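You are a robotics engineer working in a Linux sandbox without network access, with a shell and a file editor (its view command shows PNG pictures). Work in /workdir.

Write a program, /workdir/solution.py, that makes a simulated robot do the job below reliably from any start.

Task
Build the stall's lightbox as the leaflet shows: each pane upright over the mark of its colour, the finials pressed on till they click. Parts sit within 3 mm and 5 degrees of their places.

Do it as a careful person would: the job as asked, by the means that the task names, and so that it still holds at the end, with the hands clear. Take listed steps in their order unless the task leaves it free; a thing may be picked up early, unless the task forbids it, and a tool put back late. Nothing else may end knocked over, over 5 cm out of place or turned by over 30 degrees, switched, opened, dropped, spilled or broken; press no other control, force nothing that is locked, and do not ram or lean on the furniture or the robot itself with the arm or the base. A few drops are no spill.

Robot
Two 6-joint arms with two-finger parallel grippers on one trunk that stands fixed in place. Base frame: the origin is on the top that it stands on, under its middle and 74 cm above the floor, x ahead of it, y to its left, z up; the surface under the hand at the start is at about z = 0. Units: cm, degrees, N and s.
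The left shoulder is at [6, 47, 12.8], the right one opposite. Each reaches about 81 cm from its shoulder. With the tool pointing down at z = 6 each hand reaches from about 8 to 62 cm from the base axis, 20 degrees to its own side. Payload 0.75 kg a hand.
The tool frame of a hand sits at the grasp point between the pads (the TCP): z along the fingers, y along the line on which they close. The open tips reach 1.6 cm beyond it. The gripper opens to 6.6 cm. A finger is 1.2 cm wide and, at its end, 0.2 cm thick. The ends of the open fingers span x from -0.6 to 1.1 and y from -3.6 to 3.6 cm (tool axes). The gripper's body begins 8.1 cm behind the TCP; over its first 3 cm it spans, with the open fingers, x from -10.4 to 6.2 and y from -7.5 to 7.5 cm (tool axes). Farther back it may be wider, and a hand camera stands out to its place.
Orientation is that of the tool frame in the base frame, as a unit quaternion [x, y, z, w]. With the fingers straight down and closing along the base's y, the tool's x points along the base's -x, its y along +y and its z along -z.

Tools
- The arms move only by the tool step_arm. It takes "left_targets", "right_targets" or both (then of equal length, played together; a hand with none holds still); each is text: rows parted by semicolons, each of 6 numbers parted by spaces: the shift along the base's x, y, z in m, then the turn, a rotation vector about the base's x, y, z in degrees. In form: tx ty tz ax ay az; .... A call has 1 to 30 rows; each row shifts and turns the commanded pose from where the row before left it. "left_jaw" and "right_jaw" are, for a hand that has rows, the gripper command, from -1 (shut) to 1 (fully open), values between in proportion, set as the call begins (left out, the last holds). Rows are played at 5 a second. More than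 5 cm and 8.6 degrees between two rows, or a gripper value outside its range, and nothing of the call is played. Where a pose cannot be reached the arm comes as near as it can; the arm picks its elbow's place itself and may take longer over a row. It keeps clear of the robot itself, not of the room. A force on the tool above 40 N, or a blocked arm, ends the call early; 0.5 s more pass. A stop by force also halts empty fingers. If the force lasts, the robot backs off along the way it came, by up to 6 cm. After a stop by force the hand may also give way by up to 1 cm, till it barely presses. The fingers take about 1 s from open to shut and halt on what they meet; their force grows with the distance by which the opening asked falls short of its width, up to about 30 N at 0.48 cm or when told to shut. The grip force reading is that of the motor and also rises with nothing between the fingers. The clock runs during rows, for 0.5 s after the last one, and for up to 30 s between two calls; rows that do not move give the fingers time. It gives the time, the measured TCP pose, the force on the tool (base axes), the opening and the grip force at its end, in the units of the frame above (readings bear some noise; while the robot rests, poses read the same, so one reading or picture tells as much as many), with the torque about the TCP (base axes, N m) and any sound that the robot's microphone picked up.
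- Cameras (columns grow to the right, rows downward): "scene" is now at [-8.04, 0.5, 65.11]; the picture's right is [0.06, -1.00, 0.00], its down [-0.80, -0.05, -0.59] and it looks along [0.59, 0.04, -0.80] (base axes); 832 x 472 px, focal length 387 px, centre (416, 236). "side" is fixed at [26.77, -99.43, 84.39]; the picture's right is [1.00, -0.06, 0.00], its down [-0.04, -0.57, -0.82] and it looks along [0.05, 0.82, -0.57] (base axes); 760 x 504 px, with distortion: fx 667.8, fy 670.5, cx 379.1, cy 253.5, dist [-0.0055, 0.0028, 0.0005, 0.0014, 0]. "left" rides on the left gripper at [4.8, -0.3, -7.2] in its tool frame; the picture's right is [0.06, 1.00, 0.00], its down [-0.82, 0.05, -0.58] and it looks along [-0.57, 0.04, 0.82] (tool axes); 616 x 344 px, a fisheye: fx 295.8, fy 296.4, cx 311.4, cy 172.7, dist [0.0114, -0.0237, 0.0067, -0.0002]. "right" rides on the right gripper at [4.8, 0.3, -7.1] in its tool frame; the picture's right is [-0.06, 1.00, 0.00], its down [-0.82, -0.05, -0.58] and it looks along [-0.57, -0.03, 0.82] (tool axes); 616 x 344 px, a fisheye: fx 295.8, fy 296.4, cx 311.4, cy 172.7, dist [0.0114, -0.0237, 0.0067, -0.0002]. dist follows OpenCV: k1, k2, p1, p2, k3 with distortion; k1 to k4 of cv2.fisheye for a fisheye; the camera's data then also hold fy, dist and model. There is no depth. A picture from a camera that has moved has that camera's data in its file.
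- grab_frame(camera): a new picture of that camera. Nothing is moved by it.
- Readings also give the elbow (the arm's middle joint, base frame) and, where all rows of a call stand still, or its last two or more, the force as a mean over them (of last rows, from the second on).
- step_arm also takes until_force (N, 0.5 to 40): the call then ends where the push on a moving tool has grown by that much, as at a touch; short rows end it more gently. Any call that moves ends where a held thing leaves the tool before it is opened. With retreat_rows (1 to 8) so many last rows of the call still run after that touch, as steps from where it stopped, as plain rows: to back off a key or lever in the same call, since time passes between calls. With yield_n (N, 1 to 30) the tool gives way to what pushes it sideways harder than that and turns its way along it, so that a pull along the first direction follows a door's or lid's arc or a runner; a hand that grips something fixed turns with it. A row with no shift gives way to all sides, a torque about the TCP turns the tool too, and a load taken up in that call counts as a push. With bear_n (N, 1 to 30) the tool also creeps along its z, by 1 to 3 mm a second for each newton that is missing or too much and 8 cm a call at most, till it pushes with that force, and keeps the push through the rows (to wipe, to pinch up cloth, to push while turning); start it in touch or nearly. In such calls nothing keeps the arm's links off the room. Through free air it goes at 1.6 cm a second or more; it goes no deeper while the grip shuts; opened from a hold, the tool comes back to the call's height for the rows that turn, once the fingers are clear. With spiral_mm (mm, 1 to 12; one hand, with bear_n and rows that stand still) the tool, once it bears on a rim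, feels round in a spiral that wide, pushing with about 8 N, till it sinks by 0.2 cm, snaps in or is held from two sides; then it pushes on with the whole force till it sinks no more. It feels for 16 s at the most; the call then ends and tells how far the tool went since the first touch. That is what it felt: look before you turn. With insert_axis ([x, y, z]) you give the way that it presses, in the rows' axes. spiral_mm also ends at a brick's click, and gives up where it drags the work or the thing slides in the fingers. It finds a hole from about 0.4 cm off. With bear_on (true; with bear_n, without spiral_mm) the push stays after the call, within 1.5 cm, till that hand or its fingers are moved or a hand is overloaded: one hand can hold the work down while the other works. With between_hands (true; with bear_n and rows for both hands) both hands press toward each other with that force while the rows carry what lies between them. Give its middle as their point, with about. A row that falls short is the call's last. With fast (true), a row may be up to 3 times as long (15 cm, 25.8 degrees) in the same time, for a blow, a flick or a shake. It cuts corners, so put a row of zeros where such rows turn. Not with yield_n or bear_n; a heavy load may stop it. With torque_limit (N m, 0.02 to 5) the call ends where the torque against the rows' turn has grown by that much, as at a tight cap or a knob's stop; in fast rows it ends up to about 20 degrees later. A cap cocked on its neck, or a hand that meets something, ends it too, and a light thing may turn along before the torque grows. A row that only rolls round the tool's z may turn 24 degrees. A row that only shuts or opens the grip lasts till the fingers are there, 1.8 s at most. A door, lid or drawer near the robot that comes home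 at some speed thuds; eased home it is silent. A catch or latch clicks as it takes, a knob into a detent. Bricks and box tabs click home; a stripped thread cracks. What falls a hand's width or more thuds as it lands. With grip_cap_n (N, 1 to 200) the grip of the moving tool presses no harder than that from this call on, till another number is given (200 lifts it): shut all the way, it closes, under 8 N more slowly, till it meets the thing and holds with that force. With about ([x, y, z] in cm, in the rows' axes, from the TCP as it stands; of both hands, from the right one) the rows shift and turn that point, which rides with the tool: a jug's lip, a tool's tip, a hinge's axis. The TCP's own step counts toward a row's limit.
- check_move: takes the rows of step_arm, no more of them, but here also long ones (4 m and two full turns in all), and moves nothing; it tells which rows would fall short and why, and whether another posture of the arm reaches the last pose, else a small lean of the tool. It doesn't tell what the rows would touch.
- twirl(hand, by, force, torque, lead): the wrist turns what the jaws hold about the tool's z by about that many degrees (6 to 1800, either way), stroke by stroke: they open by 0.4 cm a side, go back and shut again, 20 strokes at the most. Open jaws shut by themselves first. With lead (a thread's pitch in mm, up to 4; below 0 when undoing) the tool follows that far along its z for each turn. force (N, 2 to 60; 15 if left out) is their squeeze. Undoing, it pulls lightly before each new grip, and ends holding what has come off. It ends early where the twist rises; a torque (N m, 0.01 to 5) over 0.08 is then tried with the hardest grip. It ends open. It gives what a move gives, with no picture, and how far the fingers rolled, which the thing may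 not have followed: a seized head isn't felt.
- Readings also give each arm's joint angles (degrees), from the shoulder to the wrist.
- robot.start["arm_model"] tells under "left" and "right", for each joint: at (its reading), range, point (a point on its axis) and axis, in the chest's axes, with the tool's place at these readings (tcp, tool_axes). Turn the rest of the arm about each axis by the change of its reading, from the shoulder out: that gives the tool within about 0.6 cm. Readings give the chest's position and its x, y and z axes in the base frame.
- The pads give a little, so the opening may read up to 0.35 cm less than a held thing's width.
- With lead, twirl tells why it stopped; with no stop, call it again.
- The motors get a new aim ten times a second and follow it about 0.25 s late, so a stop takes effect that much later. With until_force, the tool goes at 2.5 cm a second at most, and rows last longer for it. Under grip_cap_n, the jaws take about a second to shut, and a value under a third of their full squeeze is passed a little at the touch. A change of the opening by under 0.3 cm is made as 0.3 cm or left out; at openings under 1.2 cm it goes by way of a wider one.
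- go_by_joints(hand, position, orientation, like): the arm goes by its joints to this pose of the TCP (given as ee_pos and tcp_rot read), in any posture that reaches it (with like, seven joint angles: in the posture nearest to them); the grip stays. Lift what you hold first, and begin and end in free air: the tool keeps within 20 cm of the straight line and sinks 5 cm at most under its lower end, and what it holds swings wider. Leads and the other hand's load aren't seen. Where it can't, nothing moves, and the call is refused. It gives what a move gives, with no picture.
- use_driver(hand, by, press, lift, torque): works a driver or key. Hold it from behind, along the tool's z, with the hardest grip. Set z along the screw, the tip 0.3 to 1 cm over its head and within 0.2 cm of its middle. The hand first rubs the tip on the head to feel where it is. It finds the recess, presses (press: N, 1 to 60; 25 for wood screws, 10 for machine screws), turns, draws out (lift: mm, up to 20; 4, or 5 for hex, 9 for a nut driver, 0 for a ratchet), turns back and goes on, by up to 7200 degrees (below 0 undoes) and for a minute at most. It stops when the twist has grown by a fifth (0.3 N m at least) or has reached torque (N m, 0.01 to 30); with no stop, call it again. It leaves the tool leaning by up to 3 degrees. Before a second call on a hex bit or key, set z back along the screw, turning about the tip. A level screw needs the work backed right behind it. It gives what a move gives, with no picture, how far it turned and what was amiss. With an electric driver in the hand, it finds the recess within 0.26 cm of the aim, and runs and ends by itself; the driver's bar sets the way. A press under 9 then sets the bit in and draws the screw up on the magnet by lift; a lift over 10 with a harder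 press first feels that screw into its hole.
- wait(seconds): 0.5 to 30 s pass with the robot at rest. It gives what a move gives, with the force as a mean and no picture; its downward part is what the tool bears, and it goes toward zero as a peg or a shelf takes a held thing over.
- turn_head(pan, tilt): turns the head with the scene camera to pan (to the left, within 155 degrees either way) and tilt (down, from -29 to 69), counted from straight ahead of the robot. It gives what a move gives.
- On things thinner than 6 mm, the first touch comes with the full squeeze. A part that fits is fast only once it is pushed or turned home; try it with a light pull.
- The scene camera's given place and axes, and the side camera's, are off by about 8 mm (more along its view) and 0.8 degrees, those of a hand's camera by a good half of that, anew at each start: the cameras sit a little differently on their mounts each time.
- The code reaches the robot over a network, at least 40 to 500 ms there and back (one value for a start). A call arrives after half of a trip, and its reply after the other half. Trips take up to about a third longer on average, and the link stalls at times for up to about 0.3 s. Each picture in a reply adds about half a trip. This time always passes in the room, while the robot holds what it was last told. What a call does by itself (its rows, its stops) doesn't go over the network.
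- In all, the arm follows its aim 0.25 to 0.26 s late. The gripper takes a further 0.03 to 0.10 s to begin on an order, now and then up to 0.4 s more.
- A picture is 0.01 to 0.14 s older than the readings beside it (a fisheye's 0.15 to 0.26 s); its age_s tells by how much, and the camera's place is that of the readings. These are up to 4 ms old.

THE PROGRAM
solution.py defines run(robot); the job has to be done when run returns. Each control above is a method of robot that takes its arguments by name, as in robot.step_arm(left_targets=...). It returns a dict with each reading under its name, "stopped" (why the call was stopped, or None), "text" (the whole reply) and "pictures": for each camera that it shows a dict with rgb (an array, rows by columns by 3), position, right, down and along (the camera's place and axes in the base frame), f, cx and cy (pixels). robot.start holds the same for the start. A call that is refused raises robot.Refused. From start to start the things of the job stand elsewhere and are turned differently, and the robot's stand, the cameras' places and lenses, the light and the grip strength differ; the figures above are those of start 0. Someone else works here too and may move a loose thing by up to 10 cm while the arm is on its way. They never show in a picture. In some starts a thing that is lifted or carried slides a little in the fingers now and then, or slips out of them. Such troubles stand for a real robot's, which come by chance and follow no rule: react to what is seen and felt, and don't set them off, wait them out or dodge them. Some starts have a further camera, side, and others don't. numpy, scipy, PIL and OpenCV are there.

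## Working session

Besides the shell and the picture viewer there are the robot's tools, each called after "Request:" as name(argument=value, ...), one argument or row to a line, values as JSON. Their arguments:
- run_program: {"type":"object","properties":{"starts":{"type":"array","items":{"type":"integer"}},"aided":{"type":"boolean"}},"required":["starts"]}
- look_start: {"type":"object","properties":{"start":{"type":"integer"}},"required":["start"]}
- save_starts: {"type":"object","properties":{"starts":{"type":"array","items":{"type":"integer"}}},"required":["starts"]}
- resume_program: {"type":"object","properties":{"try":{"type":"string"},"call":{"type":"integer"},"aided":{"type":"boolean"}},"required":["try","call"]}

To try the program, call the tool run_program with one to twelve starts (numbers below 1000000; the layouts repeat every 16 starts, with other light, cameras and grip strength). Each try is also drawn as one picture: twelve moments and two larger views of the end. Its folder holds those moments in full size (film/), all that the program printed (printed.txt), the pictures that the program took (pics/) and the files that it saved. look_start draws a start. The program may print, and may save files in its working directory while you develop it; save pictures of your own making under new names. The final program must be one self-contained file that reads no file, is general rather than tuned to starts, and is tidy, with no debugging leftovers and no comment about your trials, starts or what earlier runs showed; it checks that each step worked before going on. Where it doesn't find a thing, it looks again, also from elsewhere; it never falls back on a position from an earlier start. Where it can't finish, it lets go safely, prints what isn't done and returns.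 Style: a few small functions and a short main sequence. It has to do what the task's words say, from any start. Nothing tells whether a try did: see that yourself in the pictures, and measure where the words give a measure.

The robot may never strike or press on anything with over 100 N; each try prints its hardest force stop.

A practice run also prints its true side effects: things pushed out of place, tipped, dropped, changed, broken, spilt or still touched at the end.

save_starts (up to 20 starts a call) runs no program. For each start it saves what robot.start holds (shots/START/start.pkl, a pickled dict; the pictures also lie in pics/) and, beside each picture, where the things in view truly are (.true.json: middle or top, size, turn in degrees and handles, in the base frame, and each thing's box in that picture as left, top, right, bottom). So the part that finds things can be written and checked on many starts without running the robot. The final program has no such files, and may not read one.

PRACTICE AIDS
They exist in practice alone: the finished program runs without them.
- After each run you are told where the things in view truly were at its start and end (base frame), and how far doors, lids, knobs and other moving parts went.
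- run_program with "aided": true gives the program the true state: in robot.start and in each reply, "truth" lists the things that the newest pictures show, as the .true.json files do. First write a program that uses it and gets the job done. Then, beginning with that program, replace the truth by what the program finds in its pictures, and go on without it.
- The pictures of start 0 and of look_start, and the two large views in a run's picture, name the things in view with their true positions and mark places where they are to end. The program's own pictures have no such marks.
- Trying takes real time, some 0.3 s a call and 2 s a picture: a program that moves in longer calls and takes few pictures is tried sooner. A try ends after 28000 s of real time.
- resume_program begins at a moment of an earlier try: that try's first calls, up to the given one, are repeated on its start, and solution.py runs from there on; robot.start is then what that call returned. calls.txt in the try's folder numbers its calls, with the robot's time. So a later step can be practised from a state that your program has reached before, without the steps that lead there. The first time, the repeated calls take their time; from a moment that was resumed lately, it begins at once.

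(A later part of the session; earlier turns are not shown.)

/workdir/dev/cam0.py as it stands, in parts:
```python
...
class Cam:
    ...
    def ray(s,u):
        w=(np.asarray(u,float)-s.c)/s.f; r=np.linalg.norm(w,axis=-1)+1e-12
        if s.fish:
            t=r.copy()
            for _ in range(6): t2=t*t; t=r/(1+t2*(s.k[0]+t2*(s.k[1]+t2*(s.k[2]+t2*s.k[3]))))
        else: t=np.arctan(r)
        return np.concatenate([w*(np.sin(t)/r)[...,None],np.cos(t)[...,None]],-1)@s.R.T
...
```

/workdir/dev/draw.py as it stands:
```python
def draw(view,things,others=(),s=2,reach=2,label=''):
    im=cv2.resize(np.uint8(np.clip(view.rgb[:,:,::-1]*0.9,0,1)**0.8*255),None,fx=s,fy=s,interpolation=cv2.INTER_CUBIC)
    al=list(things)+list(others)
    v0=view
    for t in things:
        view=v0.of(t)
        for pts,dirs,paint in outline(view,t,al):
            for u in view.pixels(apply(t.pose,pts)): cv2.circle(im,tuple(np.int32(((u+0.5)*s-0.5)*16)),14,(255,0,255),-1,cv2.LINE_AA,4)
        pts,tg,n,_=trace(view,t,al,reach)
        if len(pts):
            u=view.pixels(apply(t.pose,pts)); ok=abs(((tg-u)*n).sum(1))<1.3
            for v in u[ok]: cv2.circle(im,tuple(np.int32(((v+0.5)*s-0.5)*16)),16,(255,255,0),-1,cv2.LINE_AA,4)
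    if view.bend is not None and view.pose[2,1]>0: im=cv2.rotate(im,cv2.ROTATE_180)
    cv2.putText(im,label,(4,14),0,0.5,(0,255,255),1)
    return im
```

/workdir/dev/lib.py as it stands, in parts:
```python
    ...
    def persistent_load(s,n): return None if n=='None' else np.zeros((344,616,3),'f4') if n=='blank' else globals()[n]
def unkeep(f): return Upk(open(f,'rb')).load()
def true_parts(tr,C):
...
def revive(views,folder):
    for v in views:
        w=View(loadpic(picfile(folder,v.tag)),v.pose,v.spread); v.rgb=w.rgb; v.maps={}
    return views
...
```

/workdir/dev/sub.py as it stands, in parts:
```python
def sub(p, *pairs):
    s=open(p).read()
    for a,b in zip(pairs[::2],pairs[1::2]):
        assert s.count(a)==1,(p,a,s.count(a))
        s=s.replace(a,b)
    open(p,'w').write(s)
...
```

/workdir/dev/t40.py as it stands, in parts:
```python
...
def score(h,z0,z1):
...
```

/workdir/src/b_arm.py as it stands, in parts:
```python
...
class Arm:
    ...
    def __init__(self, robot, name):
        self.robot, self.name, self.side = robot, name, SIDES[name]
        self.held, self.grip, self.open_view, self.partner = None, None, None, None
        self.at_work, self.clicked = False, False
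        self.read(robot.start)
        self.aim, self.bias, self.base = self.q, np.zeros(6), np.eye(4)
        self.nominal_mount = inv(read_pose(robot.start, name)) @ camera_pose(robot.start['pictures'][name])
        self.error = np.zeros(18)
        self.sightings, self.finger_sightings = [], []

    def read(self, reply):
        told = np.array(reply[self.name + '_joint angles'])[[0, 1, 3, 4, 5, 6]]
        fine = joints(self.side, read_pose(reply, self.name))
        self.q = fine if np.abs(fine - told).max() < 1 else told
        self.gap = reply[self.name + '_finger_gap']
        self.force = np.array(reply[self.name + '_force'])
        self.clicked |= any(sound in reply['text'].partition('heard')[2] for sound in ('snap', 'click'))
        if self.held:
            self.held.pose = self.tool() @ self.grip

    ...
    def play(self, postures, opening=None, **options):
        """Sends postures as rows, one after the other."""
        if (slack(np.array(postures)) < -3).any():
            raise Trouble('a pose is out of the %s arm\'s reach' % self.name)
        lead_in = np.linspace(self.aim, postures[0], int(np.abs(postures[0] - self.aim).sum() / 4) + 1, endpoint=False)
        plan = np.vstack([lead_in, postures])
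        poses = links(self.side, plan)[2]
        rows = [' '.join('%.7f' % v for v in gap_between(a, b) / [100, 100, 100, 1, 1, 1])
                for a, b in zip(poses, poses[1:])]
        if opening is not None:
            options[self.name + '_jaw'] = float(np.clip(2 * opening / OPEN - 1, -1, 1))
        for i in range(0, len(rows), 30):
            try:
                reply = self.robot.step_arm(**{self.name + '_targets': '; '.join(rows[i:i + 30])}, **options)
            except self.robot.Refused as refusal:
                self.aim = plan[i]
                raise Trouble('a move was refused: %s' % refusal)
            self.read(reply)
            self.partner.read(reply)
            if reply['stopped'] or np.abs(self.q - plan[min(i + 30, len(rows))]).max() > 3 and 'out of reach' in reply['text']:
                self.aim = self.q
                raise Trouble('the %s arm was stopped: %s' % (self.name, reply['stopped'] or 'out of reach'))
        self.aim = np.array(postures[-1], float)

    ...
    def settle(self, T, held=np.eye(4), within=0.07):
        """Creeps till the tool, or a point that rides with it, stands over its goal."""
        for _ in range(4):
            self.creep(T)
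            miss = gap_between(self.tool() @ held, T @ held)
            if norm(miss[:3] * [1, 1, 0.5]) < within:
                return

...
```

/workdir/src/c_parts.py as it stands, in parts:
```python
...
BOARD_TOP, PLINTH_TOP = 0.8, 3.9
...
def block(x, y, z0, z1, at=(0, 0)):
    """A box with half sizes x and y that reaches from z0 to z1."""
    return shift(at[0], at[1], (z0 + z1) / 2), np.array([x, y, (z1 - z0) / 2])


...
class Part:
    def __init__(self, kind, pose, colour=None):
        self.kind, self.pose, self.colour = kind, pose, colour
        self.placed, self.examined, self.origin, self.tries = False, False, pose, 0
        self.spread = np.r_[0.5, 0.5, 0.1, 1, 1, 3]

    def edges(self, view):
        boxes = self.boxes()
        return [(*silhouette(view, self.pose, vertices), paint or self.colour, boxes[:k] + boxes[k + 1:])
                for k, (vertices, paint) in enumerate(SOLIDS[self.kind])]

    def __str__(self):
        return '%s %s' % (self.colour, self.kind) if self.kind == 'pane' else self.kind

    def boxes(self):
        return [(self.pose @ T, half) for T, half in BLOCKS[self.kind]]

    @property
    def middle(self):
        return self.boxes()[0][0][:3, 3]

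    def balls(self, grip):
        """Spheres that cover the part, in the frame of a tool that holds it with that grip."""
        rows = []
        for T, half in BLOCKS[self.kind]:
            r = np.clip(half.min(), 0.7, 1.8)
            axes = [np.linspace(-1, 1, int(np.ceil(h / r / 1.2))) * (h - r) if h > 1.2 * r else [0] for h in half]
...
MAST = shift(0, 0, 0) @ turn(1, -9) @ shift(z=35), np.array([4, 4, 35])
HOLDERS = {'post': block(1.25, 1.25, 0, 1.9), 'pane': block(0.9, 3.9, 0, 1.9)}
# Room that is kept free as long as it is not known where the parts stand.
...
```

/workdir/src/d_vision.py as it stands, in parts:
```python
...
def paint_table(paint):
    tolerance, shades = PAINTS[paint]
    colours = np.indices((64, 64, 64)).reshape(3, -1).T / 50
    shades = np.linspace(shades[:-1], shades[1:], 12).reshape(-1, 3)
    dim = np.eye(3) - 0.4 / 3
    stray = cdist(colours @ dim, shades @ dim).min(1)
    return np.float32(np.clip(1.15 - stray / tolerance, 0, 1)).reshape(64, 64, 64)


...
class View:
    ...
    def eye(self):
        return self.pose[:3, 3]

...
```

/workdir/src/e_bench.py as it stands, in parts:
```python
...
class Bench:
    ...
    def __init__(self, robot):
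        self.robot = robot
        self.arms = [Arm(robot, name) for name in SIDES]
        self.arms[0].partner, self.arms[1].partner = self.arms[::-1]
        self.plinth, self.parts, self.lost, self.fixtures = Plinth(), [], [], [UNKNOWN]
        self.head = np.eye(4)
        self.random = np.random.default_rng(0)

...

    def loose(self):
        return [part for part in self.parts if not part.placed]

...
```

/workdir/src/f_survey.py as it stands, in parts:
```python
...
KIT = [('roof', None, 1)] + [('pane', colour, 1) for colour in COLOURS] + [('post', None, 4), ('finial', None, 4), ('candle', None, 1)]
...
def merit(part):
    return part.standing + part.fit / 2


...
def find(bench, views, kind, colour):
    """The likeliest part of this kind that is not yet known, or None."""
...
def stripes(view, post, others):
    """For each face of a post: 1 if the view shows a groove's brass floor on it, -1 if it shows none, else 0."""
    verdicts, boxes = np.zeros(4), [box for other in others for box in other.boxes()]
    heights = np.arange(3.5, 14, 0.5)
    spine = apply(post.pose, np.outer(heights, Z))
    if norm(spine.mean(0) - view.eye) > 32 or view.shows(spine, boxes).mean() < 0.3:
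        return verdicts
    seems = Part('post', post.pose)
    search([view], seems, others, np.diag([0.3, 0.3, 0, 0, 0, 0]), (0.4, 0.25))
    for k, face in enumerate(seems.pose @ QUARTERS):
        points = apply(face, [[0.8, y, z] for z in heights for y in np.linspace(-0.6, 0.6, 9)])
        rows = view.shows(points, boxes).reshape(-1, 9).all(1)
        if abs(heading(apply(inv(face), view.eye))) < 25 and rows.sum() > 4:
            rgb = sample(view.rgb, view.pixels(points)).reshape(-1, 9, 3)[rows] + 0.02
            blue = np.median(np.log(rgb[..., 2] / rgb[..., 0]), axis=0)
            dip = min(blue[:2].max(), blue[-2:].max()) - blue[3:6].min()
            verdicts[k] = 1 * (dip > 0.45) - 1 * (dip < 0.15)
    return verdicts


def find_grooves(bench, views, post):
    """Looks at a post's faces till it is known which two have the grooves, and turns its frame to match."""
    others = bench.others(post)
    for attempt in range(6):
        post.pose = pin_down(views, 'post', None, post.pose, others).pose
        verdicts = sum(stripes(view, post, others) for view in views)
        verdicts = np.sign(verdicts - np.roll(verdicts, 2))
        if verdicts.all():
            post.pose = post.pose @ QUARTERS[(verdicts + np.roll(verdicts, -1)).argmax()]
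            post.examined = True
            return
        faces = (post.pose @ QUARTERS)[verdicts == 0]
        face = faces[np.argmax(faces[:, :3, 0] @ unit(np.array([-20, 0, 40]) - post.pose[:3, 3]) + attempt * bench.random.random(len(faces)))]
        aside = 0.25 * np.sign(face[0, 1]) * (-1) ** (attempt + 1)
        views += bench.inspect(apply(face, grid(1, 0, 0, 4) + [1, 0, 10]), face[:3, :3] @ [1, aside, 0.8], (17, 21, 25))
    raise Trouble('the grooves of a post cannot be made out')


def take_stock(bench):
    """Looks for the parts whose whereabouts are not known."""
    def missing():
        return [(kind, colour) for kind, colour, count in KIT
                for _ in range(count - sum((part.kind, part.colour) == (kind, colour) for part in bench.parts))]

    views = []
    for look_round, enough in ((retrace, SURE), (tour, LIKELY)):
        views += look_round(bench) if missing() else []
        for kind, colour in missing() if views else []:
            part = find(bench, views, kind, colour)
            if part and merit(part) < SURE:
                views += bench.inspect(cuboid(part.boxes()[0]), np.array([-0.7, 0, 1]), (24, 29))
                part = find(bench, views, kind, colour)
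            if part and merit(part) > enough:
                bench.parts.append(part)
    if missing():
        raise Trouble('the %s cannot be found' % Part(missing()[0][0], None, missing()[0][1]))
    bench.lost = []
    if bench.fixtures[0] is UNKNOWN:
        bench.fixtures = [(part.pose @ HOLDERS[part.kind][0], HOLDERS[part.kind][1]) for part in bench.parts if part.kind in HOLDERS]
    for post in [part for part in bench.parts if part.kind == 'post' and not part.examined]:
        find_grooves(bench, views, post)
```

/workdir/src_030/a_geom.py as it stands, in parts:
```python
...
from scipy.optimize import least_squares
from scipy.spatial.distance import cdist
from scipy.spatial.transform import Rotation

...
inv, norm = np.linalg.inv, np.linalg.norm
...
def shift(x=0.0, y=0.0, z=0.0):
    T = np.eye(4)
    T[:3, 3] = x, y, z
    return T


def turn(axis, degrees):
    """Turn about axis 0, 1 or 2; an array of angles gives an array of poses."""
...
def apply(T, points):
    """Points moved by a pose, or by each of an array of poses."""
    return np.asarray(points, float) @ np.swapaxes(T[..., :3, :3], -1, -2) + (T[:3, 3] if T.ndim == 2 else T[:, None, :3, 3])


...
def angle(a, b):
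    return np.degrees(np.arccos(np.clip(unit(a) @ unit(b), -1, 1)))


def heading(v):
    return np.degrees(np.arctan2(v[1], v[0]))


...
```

View /workdir/v.png

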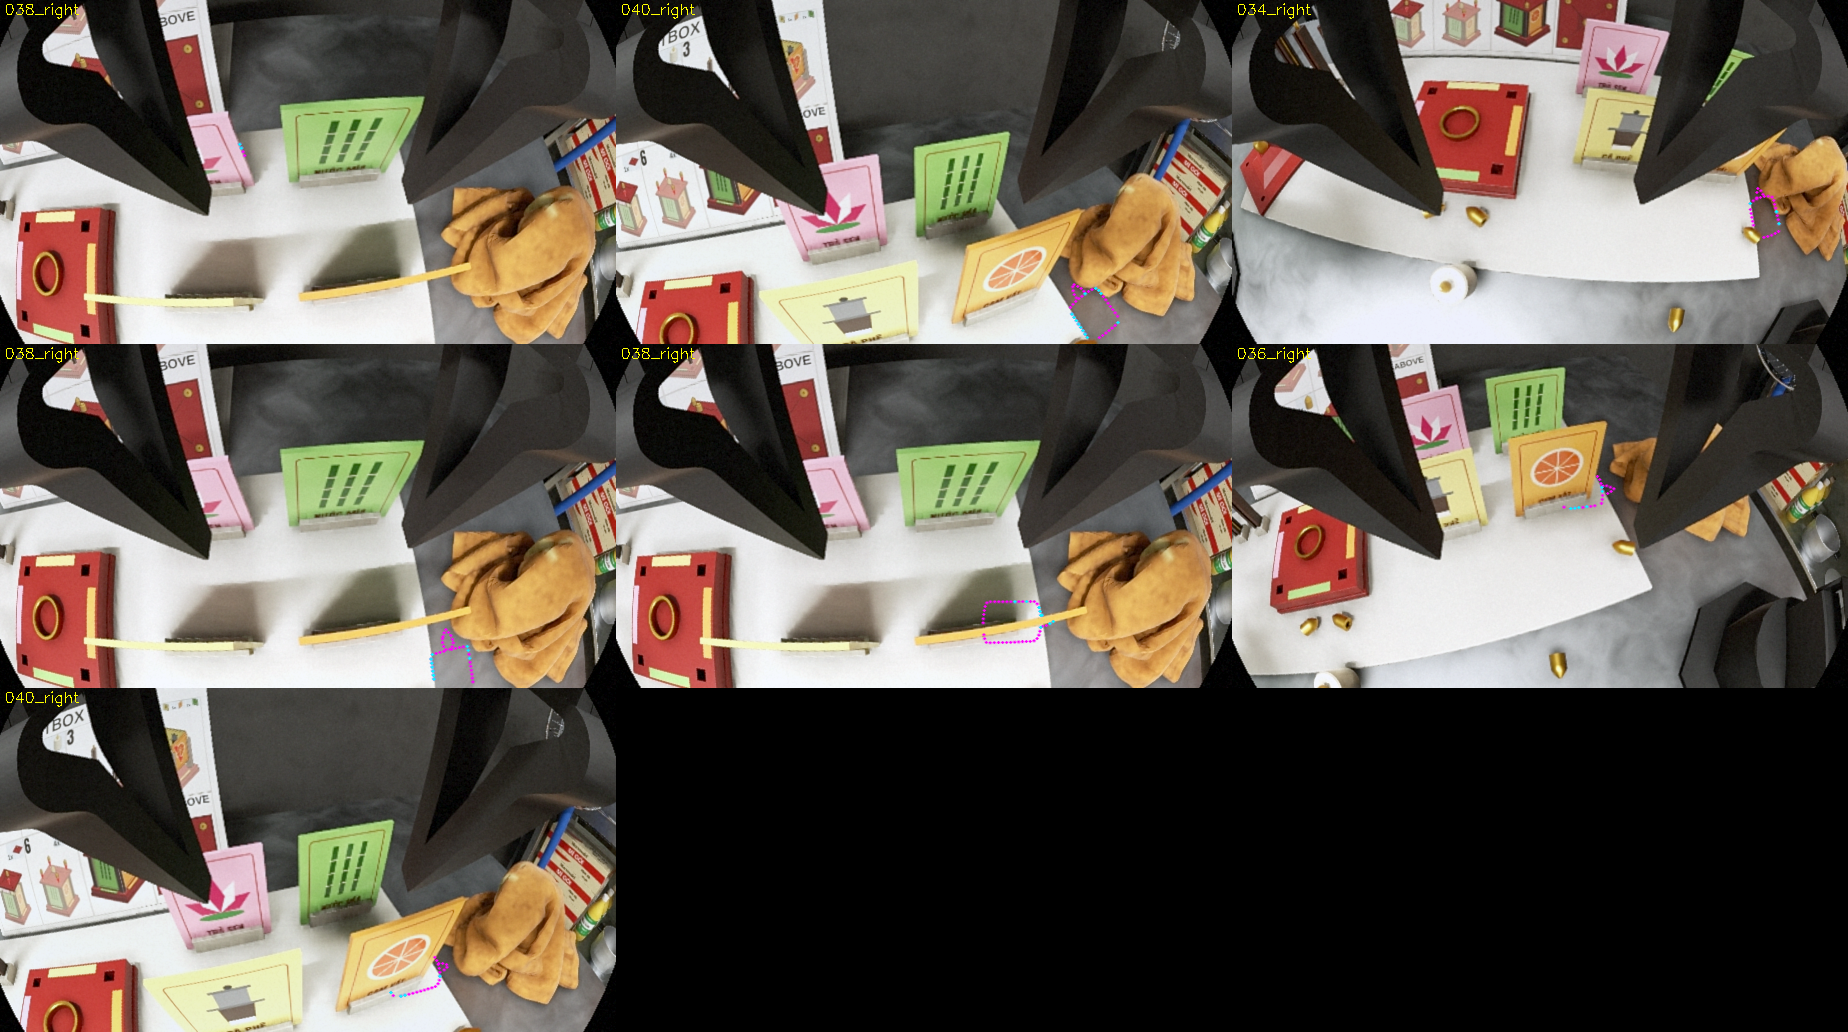

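```bash
cd /workdir; free -m; ps aux --sort=-rss | head -5 | cut -c1-160; ls -laS runs/031_start68/*.pkl | head -3; du -sh runs
```

```text
               total        used        free      shared  buff/cache   available
Mem:            3984         272        3799          13          73        3712
Swap:              0           0           0
USER       PID %CPU %MEM    VSZ   RSS TTY      STAT START   TIME COMMAND
root         1  0.2  0.3  66656 14660 ?        S<Ll Dec29   3:56 /process_api --firecracker-init --addr 0.0.0.0:2024 --max-ws-buffer-size 32768 --block-local-co
agent     8497  0.0  0.1   7112  4224 ?        R    20:43   0:00 ps aux --sort=-rss
agent      435  0.0  0.0   6024  3544 ?        Ss   Dec29   0:00 bash /dev/fd/3
-rw-r--r-- 1 agent agent 2347723 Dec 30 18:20 runs/031_start68/k003_tour_c43.pkl
-rw-r--r-- 1 agent agent 2126020 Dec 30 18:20 runs/031_start68/k002_tour_c41.pkl
-rw-r--r-- 1 agent agent  884350 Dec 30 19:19 runs/031_start68/v057_roof.pkl
3.8G	runs
```

```bash
cd /workdir; sed -i "s/^def unkeep(f): return Upk(open(f,'rb')).load()/import gc\ndef unkeep(f):\n    gc.collect(); return Upk(open(f,'rb')).load()/" dev/lib.py; (ulimit -v 3000000; python3 /tmp/a.py)
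```

```text
yellow pane foot x [-0.82 -1.84 -1.79 -1.49 -0.84 -0.8 ] mid x [-1.13 -1.72 -1.58 -1.39 -1.21 -1.12] y [-19.2  -19.15 -18.97 -18.99 -18.86 -19.  ]
green pane foot x [10.88 10.45 10.16 10.28 10.73  9.69] mid x [10.44 10.19 10.05 10.21 10.36  9.89] y [-32.51 -32.59 -32.47 -32.34 -32.23 -32.35]
pink pane foot x [ 9.58  9.58  9.65  9.65 10.39] mid x [ 9.78  9.75  9.85  9.86 10.15] y [-18.78 -18.96 -18.86 -18.78 -18.75]
orange pane foot x [-0.78 -0.94 -0.47 -1.14 -0.8  -0.77] mid x [-1.13 -1.25 -0.98 -1.25 -1.17 -1.09] y [-32.72 -32.61 -32.56 -32.31 -32.54 -32.72]
```

View /workdir/v.png

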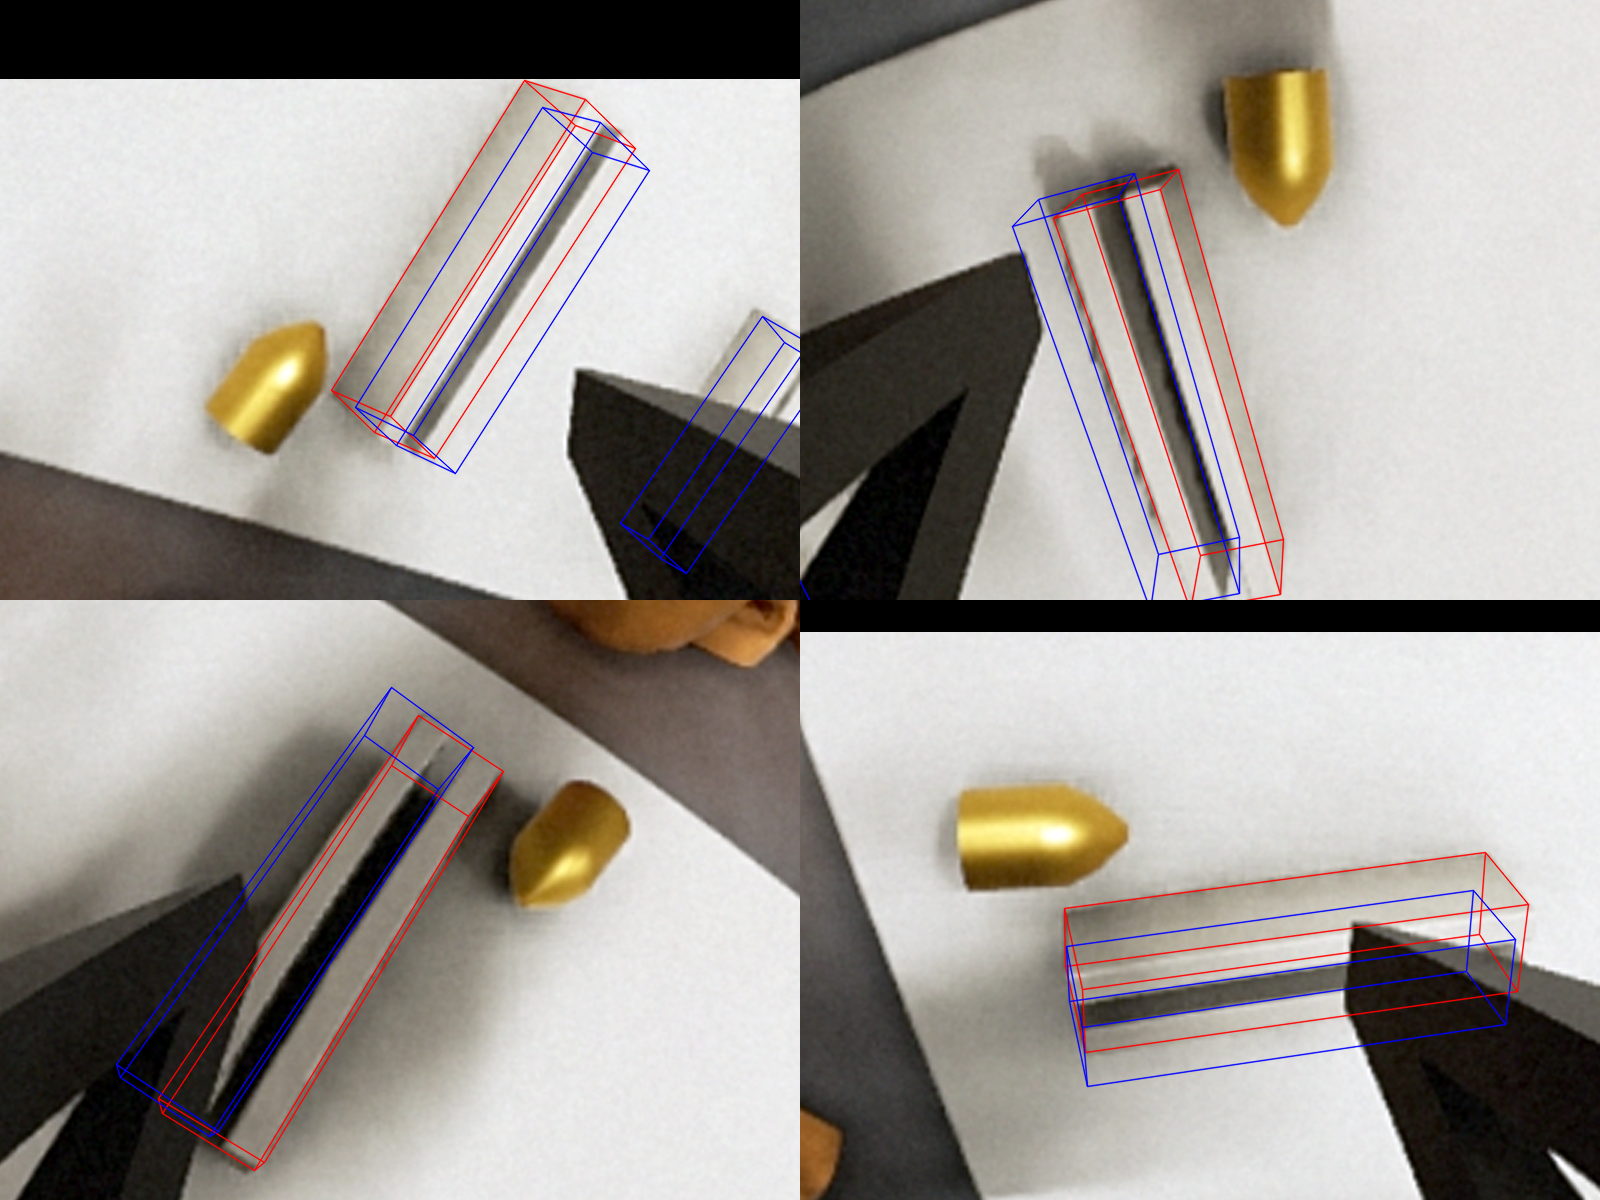

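```bash
cd /workdir; for f in runs/0*/printed.txt; do grep -H -B3 -E "^   #.*(left the tool|thud)" $f | grep -E "JOB|seize|measure|#[0-9]* t=" | sed -e 's/printed.txt.//' -e 's/; the commanded.*//' -e 's/| est-true.*//' | cut -c6-170; done; grep -c "has shifted" runs/0*/printed.txt | grep -v ":0"; for d in runs/030* runs/031*; do echo $d $(grep -c "^DONE" $d/printed.txt) $(grep -c "^DONE.*pane" $d/printed.txt); done
```

```text
026_start0/   #527 t=1033 stopped in row 6 (right hand): the held thing left the tool
030_start48/JOB #579 pink pane [-0.75  5.19 19.46] right giver  held cost 7.7 z 11.0 tilt +80 az -0 early 3 t=1346 cpu 1
030_start48/   #582 t=1363 stopped in row 15 (left hand): the held thing left the tool
030_start48/Setback: the left arm was stopped: stopped in row 15 (left hand): the held thing left the tool
030_start48/   #583 t=1365  ['heard: thud']
030_start50/ [86] #808 measure_load finial true [ 4.4 -9.3 20.3] yaw 173 tilt 57 
030_start50/ [87] #816 measure_load finial true [ 4.2 -9.5 19.9] yaw 172 tilt 53 
030_start50/ [88] #825 measure_load finial true [ 3.9 -9.5 18.7] yaw 172 tilt 53 
030_start50/   #828 t=1590  ['heard: thud']
030_start56/JOB #243 post [ 8.62 26.89  0.77] left    cost 2.1 z 9.3 tilt -0 az 90 early 0 t=461 cpu 0
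030_start56/ [23] #245 seize post true [ 8.5 27.   9. ] yaw 90 tilt 0 
030_start56/   #251 t=478 stopped in row 17 (left hand): the held thing left the tool
030_start57/JOB #709 finial [-14.13 -26.92   1.71] right    cost 2.6 z 1.9 tilt -70 az 110 early 0 t=1460 cpu 1
030_start57/ [77] #711 seize finial true [-13.9 -25.9   1.6] yaw 164 tilt 89 
030_start57/ [78] #724 measure_load finial true [ 4.7 -5.4 20.6] yaw -166 tilt 1 
030_start57/   #726 t=1503  ['heard: thud']
030_start57/   #763 t=1570 stopped in row 4 (right hand): the held thing left the tool
031_start71/JOB #508 roof [-4.71 34.59  0.95] left    cost 1.5 z 4.8 tilt +10 az -70 early 0 t=1224 cpu 0
031_start71/ [51] #512 seize roof true [-4.8 34.8  3.5] yaw -132 tilt 0 
031_start71/   #517 t=1245 stopped in row 7 (left hand): the held thing left the tool
031_start71/ [61] #623 seize finial true [ -7.6 -25.6   1.6] yaw -26 tilt 89 
031_start71/JOB #634 finial [-13.   -24.     1.65] left    cost 1.9 z 1.6 tilt +50 az -80 early 0 t=1534 cpu 1
031_start71/ [62] #640 seize finial true [-13.7 -23.2   1.6] yaw -150 tilt 89 
031_start71/   #646 t=1568 stopped in row 1 (left hand): the held thing left the tool
031_start75/JOB #757 finial [ -5.55 -24.3    1.62] right    cost 2.4 z 1.6 tilt +50 az 100 early 0 t=1943 cpu 1
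031_start75/ [75] #761 seize finial true [ -6.2 -23.3   1.6] yaw -158 tilt 89 
031_start75/   #766 t=1968 stopped in row 7 (right hand): the held thing left the tool
031_start77/JOB #631 finial [ -8.51 -35.1    1.66] right  setdown  cost 4.2 z 0.2 tilt +40 az 60 early 0 t=1433 cpu 3
031_start77/ [63] #635 seize finial true [ -8.7 -36.6   1.6] yaw -2 tilt 89 
031_start77/   #641 t=1456 stopped in row 1 (right hand): the held thing left the tool
runs/029_start41/printed.txt:3
runs/030_start48/printed.txt:3
runs/030_start49/printed.txt:1
runs/030_start52/printed.txt:1
runs/031_start75/printed.txt:1
runs/031_start77/printed.txt:1
runs/030_start48 8 3
runs/030_start49 11 4
runs/030_start50 10 4
runs/030_start52 10 4
runs/030_start56 4 0
runs/030_start57 10 4
runs/031_start67 0 0
runs/031_start68 13 4
runs/031_start70 0 0
runs/031_start71 14 4
runs/031_start72 13 4
runs/031_start73 0 0
runs/031_start74 0 0
runs/031_start75 14 4
runs/031_start76 7 2
runs/031_start77 14 4
```

```bash
cd /workdir; cp -r src src_031; cat dev/sub.py; python3 - <<'E'
exec(open('/workdir/dev/sub.py').read())
# --- arm: net count of clicks
sub('src/b_arm.py', "        self.at_work, self.clicked = False, False\n", "        self.at_work, self.clicks = False, 0\n",
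 "        self.clicked |= any(sound in reply['text'].partition('heard')[2] for sound in ('snap', 'click'))\n", "",
 "            self.partner.read(reply)\n", """            self.partner.read(reply)
            sounds = reply['text'].partition('heard')[2]
            self.clicks += sounds.count('snap') + sounds.count('click') - sounds.count('pop')
""")
# --- parts: holders hide the foot
sub('src/c_parts.py', """        boxes = self.boxes()
        return [(*silhouette""", """        boxes = self.boxes() + self.holder()
        return [(*silhouette""",
 """    @property
    def middle(self):""", """    def holder(self):
        \"\"\"A list with the box in which a post or a pane stands, if it is upright on the board.\"\"\"
        if self.kind not in HOLDERS or self.pose[2, 2] < 0.9 or self.pose[2, 3] > BOARD_TOP + 0.8:
            return []
        T, half = HOLDERS[self.kind]
        return [(shift(*self.middle[:2], BOARD_TOP) @ turn(2, heading(self.pose[:, 0])) @ T, half)]

    @property
    def middle(self):""",
 "        self.placed, self.examined, self.origin, self.tries = False, False, pose, 0\n",
 "        self.placed = self.examined = self.clicked = False\n        self.origin, self.tries = pose, 0\n",
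 "'pane': block(0.9, 3.9, 0, 1.9)}", "'pane': block(1.0, 3.9, 0, 2.0)}")
sub('src/d_vision.py', "    stray = cdist(colours @ dim, shades @ dim).min(1)\n", "    stray = KDTree(shades @ dim).query(colours @ dim)[0]\n")
sub('src/a_geom.py', "from scipy.spatial.distance import cdist\n", "from scipy.spatial import KDTree\nfrom scipy.spatial.distance import cdist\n")
sub('src/e_bench.py', "        self.head = np.eye(4)\n", "        self.head, self.snags = np.eye(4), []\n",
 """    def loose(self):""", """    def clicks(self):
        \"\"\"How many snap joints have been heard to close and not to open again.\"\"\"
        return sum(arm.clicks for arm in self.arms)

    def loose(self):""")
sub('src/f_survey.py', "    return part.standing + part.fit / 2\n", "    return (part.standing + part.fit / 2) * min(1, part.support / 35)\n",
 "    for _ in range(4):\n        best = score.argmax()", "    for _ in range(6):\n        best = score.argmax()",
 """1 if the view shows a groove's brass floor on it, -1 if it shows none, else 0.""", """2 if the view shows a groove's brass floor on it, -1 if it seems to show none, else 0.""",
 "            verdicts[k] = 1 * (dip > 0.45) - 1 * (dip < 0.15)\n    return verdicts\n", '''            verdicts[k] = 2 * (dip > 0.3) - 1 * (dip < 0.12)
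    return verdicts


def grooved(views, post, others):
    """For each face of a post: 1 if the views tell that it has a groove, -1 if the face opposite has, else 0."""
    votes = sum(stripes(view, post, others) for view in views)
    return np.sign(np.trunc((votes - np.roll(votes, 2)) / 2))
''',
 """        verdicts = sum(stripes(view, post, others) for view in views)
        verdicts = np.sign(verdicts - np.roll(verdicts, 2))
""", "        verdicts = grooved(views, post, others)\n",
 "    for attempt in range(6):\n        post.pose", "    for attempt in range(8):\n        post.pose",
 "        bench.fixtures = [(part.pose @ HOLDERS[part.kind][0], HOLDERS[part.kind][1]) for part in bench.parts if part.kind in HOLDERS]\n",
 "        bench.fixtures = [box for part in bench.parts for box in part.holder()]\n")
E
cat > dev/t48.py <<'E'
# replay of the first survey
exec(open('/workdir/dev/lib.py').read())
import resource
MID={'post':8.05,'pane':6.25,'roof':2.7,'finial':1.3,'candle':3.35}
for s in sys.argv[1:]:
    d='/workdir/runs/'+s
    fs=[f for f in sorted(glob.glob(d+'/k*tour*.pkl')) if int(f.split('_c')[-1][:-4])<50]
    b,tr,C,(views,tr0)=unkeep(fs[-1]); revive(views,d); b.parts=[]; b.lost=[]; print(s); t0=time.time()
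    for kind,colour,n in KIT:
        for _ in range(n):
            p=find(b,views,kind,colour); b.parts.append(p)
            c=apply(p.pose,[0,0,MID[kind]]); T=[np.array(t['centre'])-[C[0],C[1],0] for t in tr0 if kind in t['name']]; t=min(T,key=lambda t:norm(t-c))
            print('  %s %.2f/%d'%(str(p)[:3],merit(p),p.support),(c-t)[:2],'%.1f'%angle(p.pose[:3,2],Z) if kind in HOLDERS else '',end='')
    print('\n  %.0fs'%(time.time()-t0),resource.getrusage(0).ru_maxrss//1024,'MB',flush=True); del views,b
E
python3 dev/t48.py 031_start74 031_start68 031_start76 > /tmp/o1 & python3 dev/t48.py 031_start72 031_start75 031_start77 > /tmp/o2; wait; cat /tmp/o1 /tmp/o2
```

```text
def sub(p, *pairs):
    s=open(p).read()
    for a,b in zip(pairs[::2],pairs[1::2]):
        assert s.count(a)==1,(p,a,s.count(a))
        s=s.replace(a,b)
    open(p,'w').write(s)
def between(p,a,b,new):
    s=open(p).read(); assert s.count(a)==1,(a,s.count(a)); i=s.index(a); j=s.index(b,i) if b else len(s)
    open(p,'w').write(s[:i]+new+s[j:])
031_start74
  roo 1.15/366 [ 0.08 -0.16]   pin 1.01/223 [0.02 0.22] 1.2  yel 0.97/214 [0.06 0.16] 0.8  ora 1.07/208 [0.12 0.2 ] 1.0  gre 1.05/277 [0.11 0.18] 1.2  pos 0.82/148 [ 0.32 -0.14] 0.6  pos 0.98/88 [ 0.36 -0.09] 2.6  pos 0.87/172 [ 0.12 -0.07] 0.3  pos 0.89/123 [ 0.24 -0.04] 0.9  fin 1.07/48 [ 0.12 -0.08]   fin 1.09/35 [0.21 0.12]   fin 1.03/54 [ 0.15 -0.03]   fin 0.55/23 [0.2  0.16]   can 0.85/60 [0.15 0.1 ] 
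  19s 537 MB
031_start68
  roo 1.06/340 [-0.01 -0.04]   pin 1.03/195 [0.08 0.21] 1.2  yel 1.18/280 [0.11 0.17] 1.4  ora 1.11/235 [0.19 0.19] 1.2  gre 1.02/255 [0.15 0.2 ] 1.3  pos 0.95/205 [ 0.14 -0.09] 0.1  pos 0.99/181 [ 0.16 -0.13] 0.9  pos 0.95/178 [ 0.22 -0.11] 1.3  pos 0.91/155 [ 0.2  -0.19] 0.2  fin 1.22/44 [0.1  0.08]   fin 1.20/47 [0.05 0.32]   fin 1.20/38 [0.15 0.03]   fin 1.16/38 [0.22 0.13]   can 1.13/129 [0.17 0.04] 
  15s 572 MB
031_start76
  roo 1.22/440 [-0.01 -0.16]   pin 0.98/192 [0.07 0.24] 1.0  yel 1.08/254 [0.12 0.15] 1.3  ora 1.04/228 [0.19 0.17] 1.3  gre 0.96/232 [0.17 0.22] 1.2  pos 0.91/176 [ 0.14 -0.14] 0.2  pos 0.86/187 [ 0.17 -0.19] 0.2  pos 0.98/144 [ 0.26 -0.09] 0.1  pos 0.94/138 [-0.   -0.14] 0.3  fin 1.07/43 [0.28 0.13]   fin 1.12/36 [-0.    0.18]   fin 1.16/35 [ 0.18 -0.  ]   fin 0.90/44 [ 0.17 -0.02]   can 0.97/101 [ 0.21 -0.18] 
  14s 589 MB
031_start72
  roo 1.17/393 [-0.06 -0.01]   pin 1.03/195 [0.12 0.11] 1.1  yel 1.08/209 [0.12 0.12] 1.4  ora 1.00/192 [0.19 0.13] 1.3  gre 1.03/195 [0.15 0.12] 1.2  pos 0.93/192 [ 0.13 -0.05] 0.1  pos 0.89/161 [-0.16 -0.06] 0.3  pos 0.89/210 [ 0.25 -0.07] 0.3  pos 0.91/204 [-0.09 -0.05] 0.3  fin 1.10/64 [ 0.17 -0.11]   fin 1.02/50 [0.19 0.07]   fin 0.95/39 [ 0.17 -0.04]   fin 0.63/22 [0.29 0.  ]   can 1.05/128 [ 0.07 -0.11] 
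  18s 513 MB
031_start75
  roo 1.16/382 [ 0.12 -0.16]   pin 1.07/153 [0.11 0.25] 1.2  yel 1.20/210 [0.19 0.21] 1.0  ora 1.07/215 [0.19 0.29] 1.0  gre 0.98/199 [0.15 0.26] 1.1  pos 0.82/98 [ 0.21 -0.15] 0.7  pos 0.97/117 [ 0.19 -0.19] 0.4  pos 1.01/113 [ 0.12 -0.23] 1.2  pos 1.10/78 [ 0.42 -0.01] 2.4  fin 1.16/75 [0.17 0.2 ]   fin 1.11/53 [ 0.03 -0.15]   fin 1.07/55 [0.24 0.3 ]   fin 1.08/55 [ 0.19 -0.07]   can 1.08/121 [0.18 0.03] 
  14s 527 MB
031_start77
  roo 1.21/328 [ 0.13 -0.18]   pin 1.04/163 [0.04 0.29] 1.5  yel 1.09/201 [0.2  0.14] 1.3  ora 1.14/167 [0.19 0.12] 1.3  gre 1.07/174 [0.12 0.23] 1.2  pos 1.06/166 [ 0.28 -0.03] 1.5  pos 0.98/158 [ 0.22 -0.29] 0.8  pos 1.02/174 [ 0.23 -0.13] 0.4  pos 1.02/170 [ 0.2  -0.11] 0.0  fin 1.20/49 [0.14 0.2 ]   fin 1.05/56 [0.   0.03]   fin 1.09/37 [0.16 0.13]   fin 1.13/38 [0.13 0.14]   can 1.02/131 [ 0.12 -0.  ] 
  15s 542 MB
```

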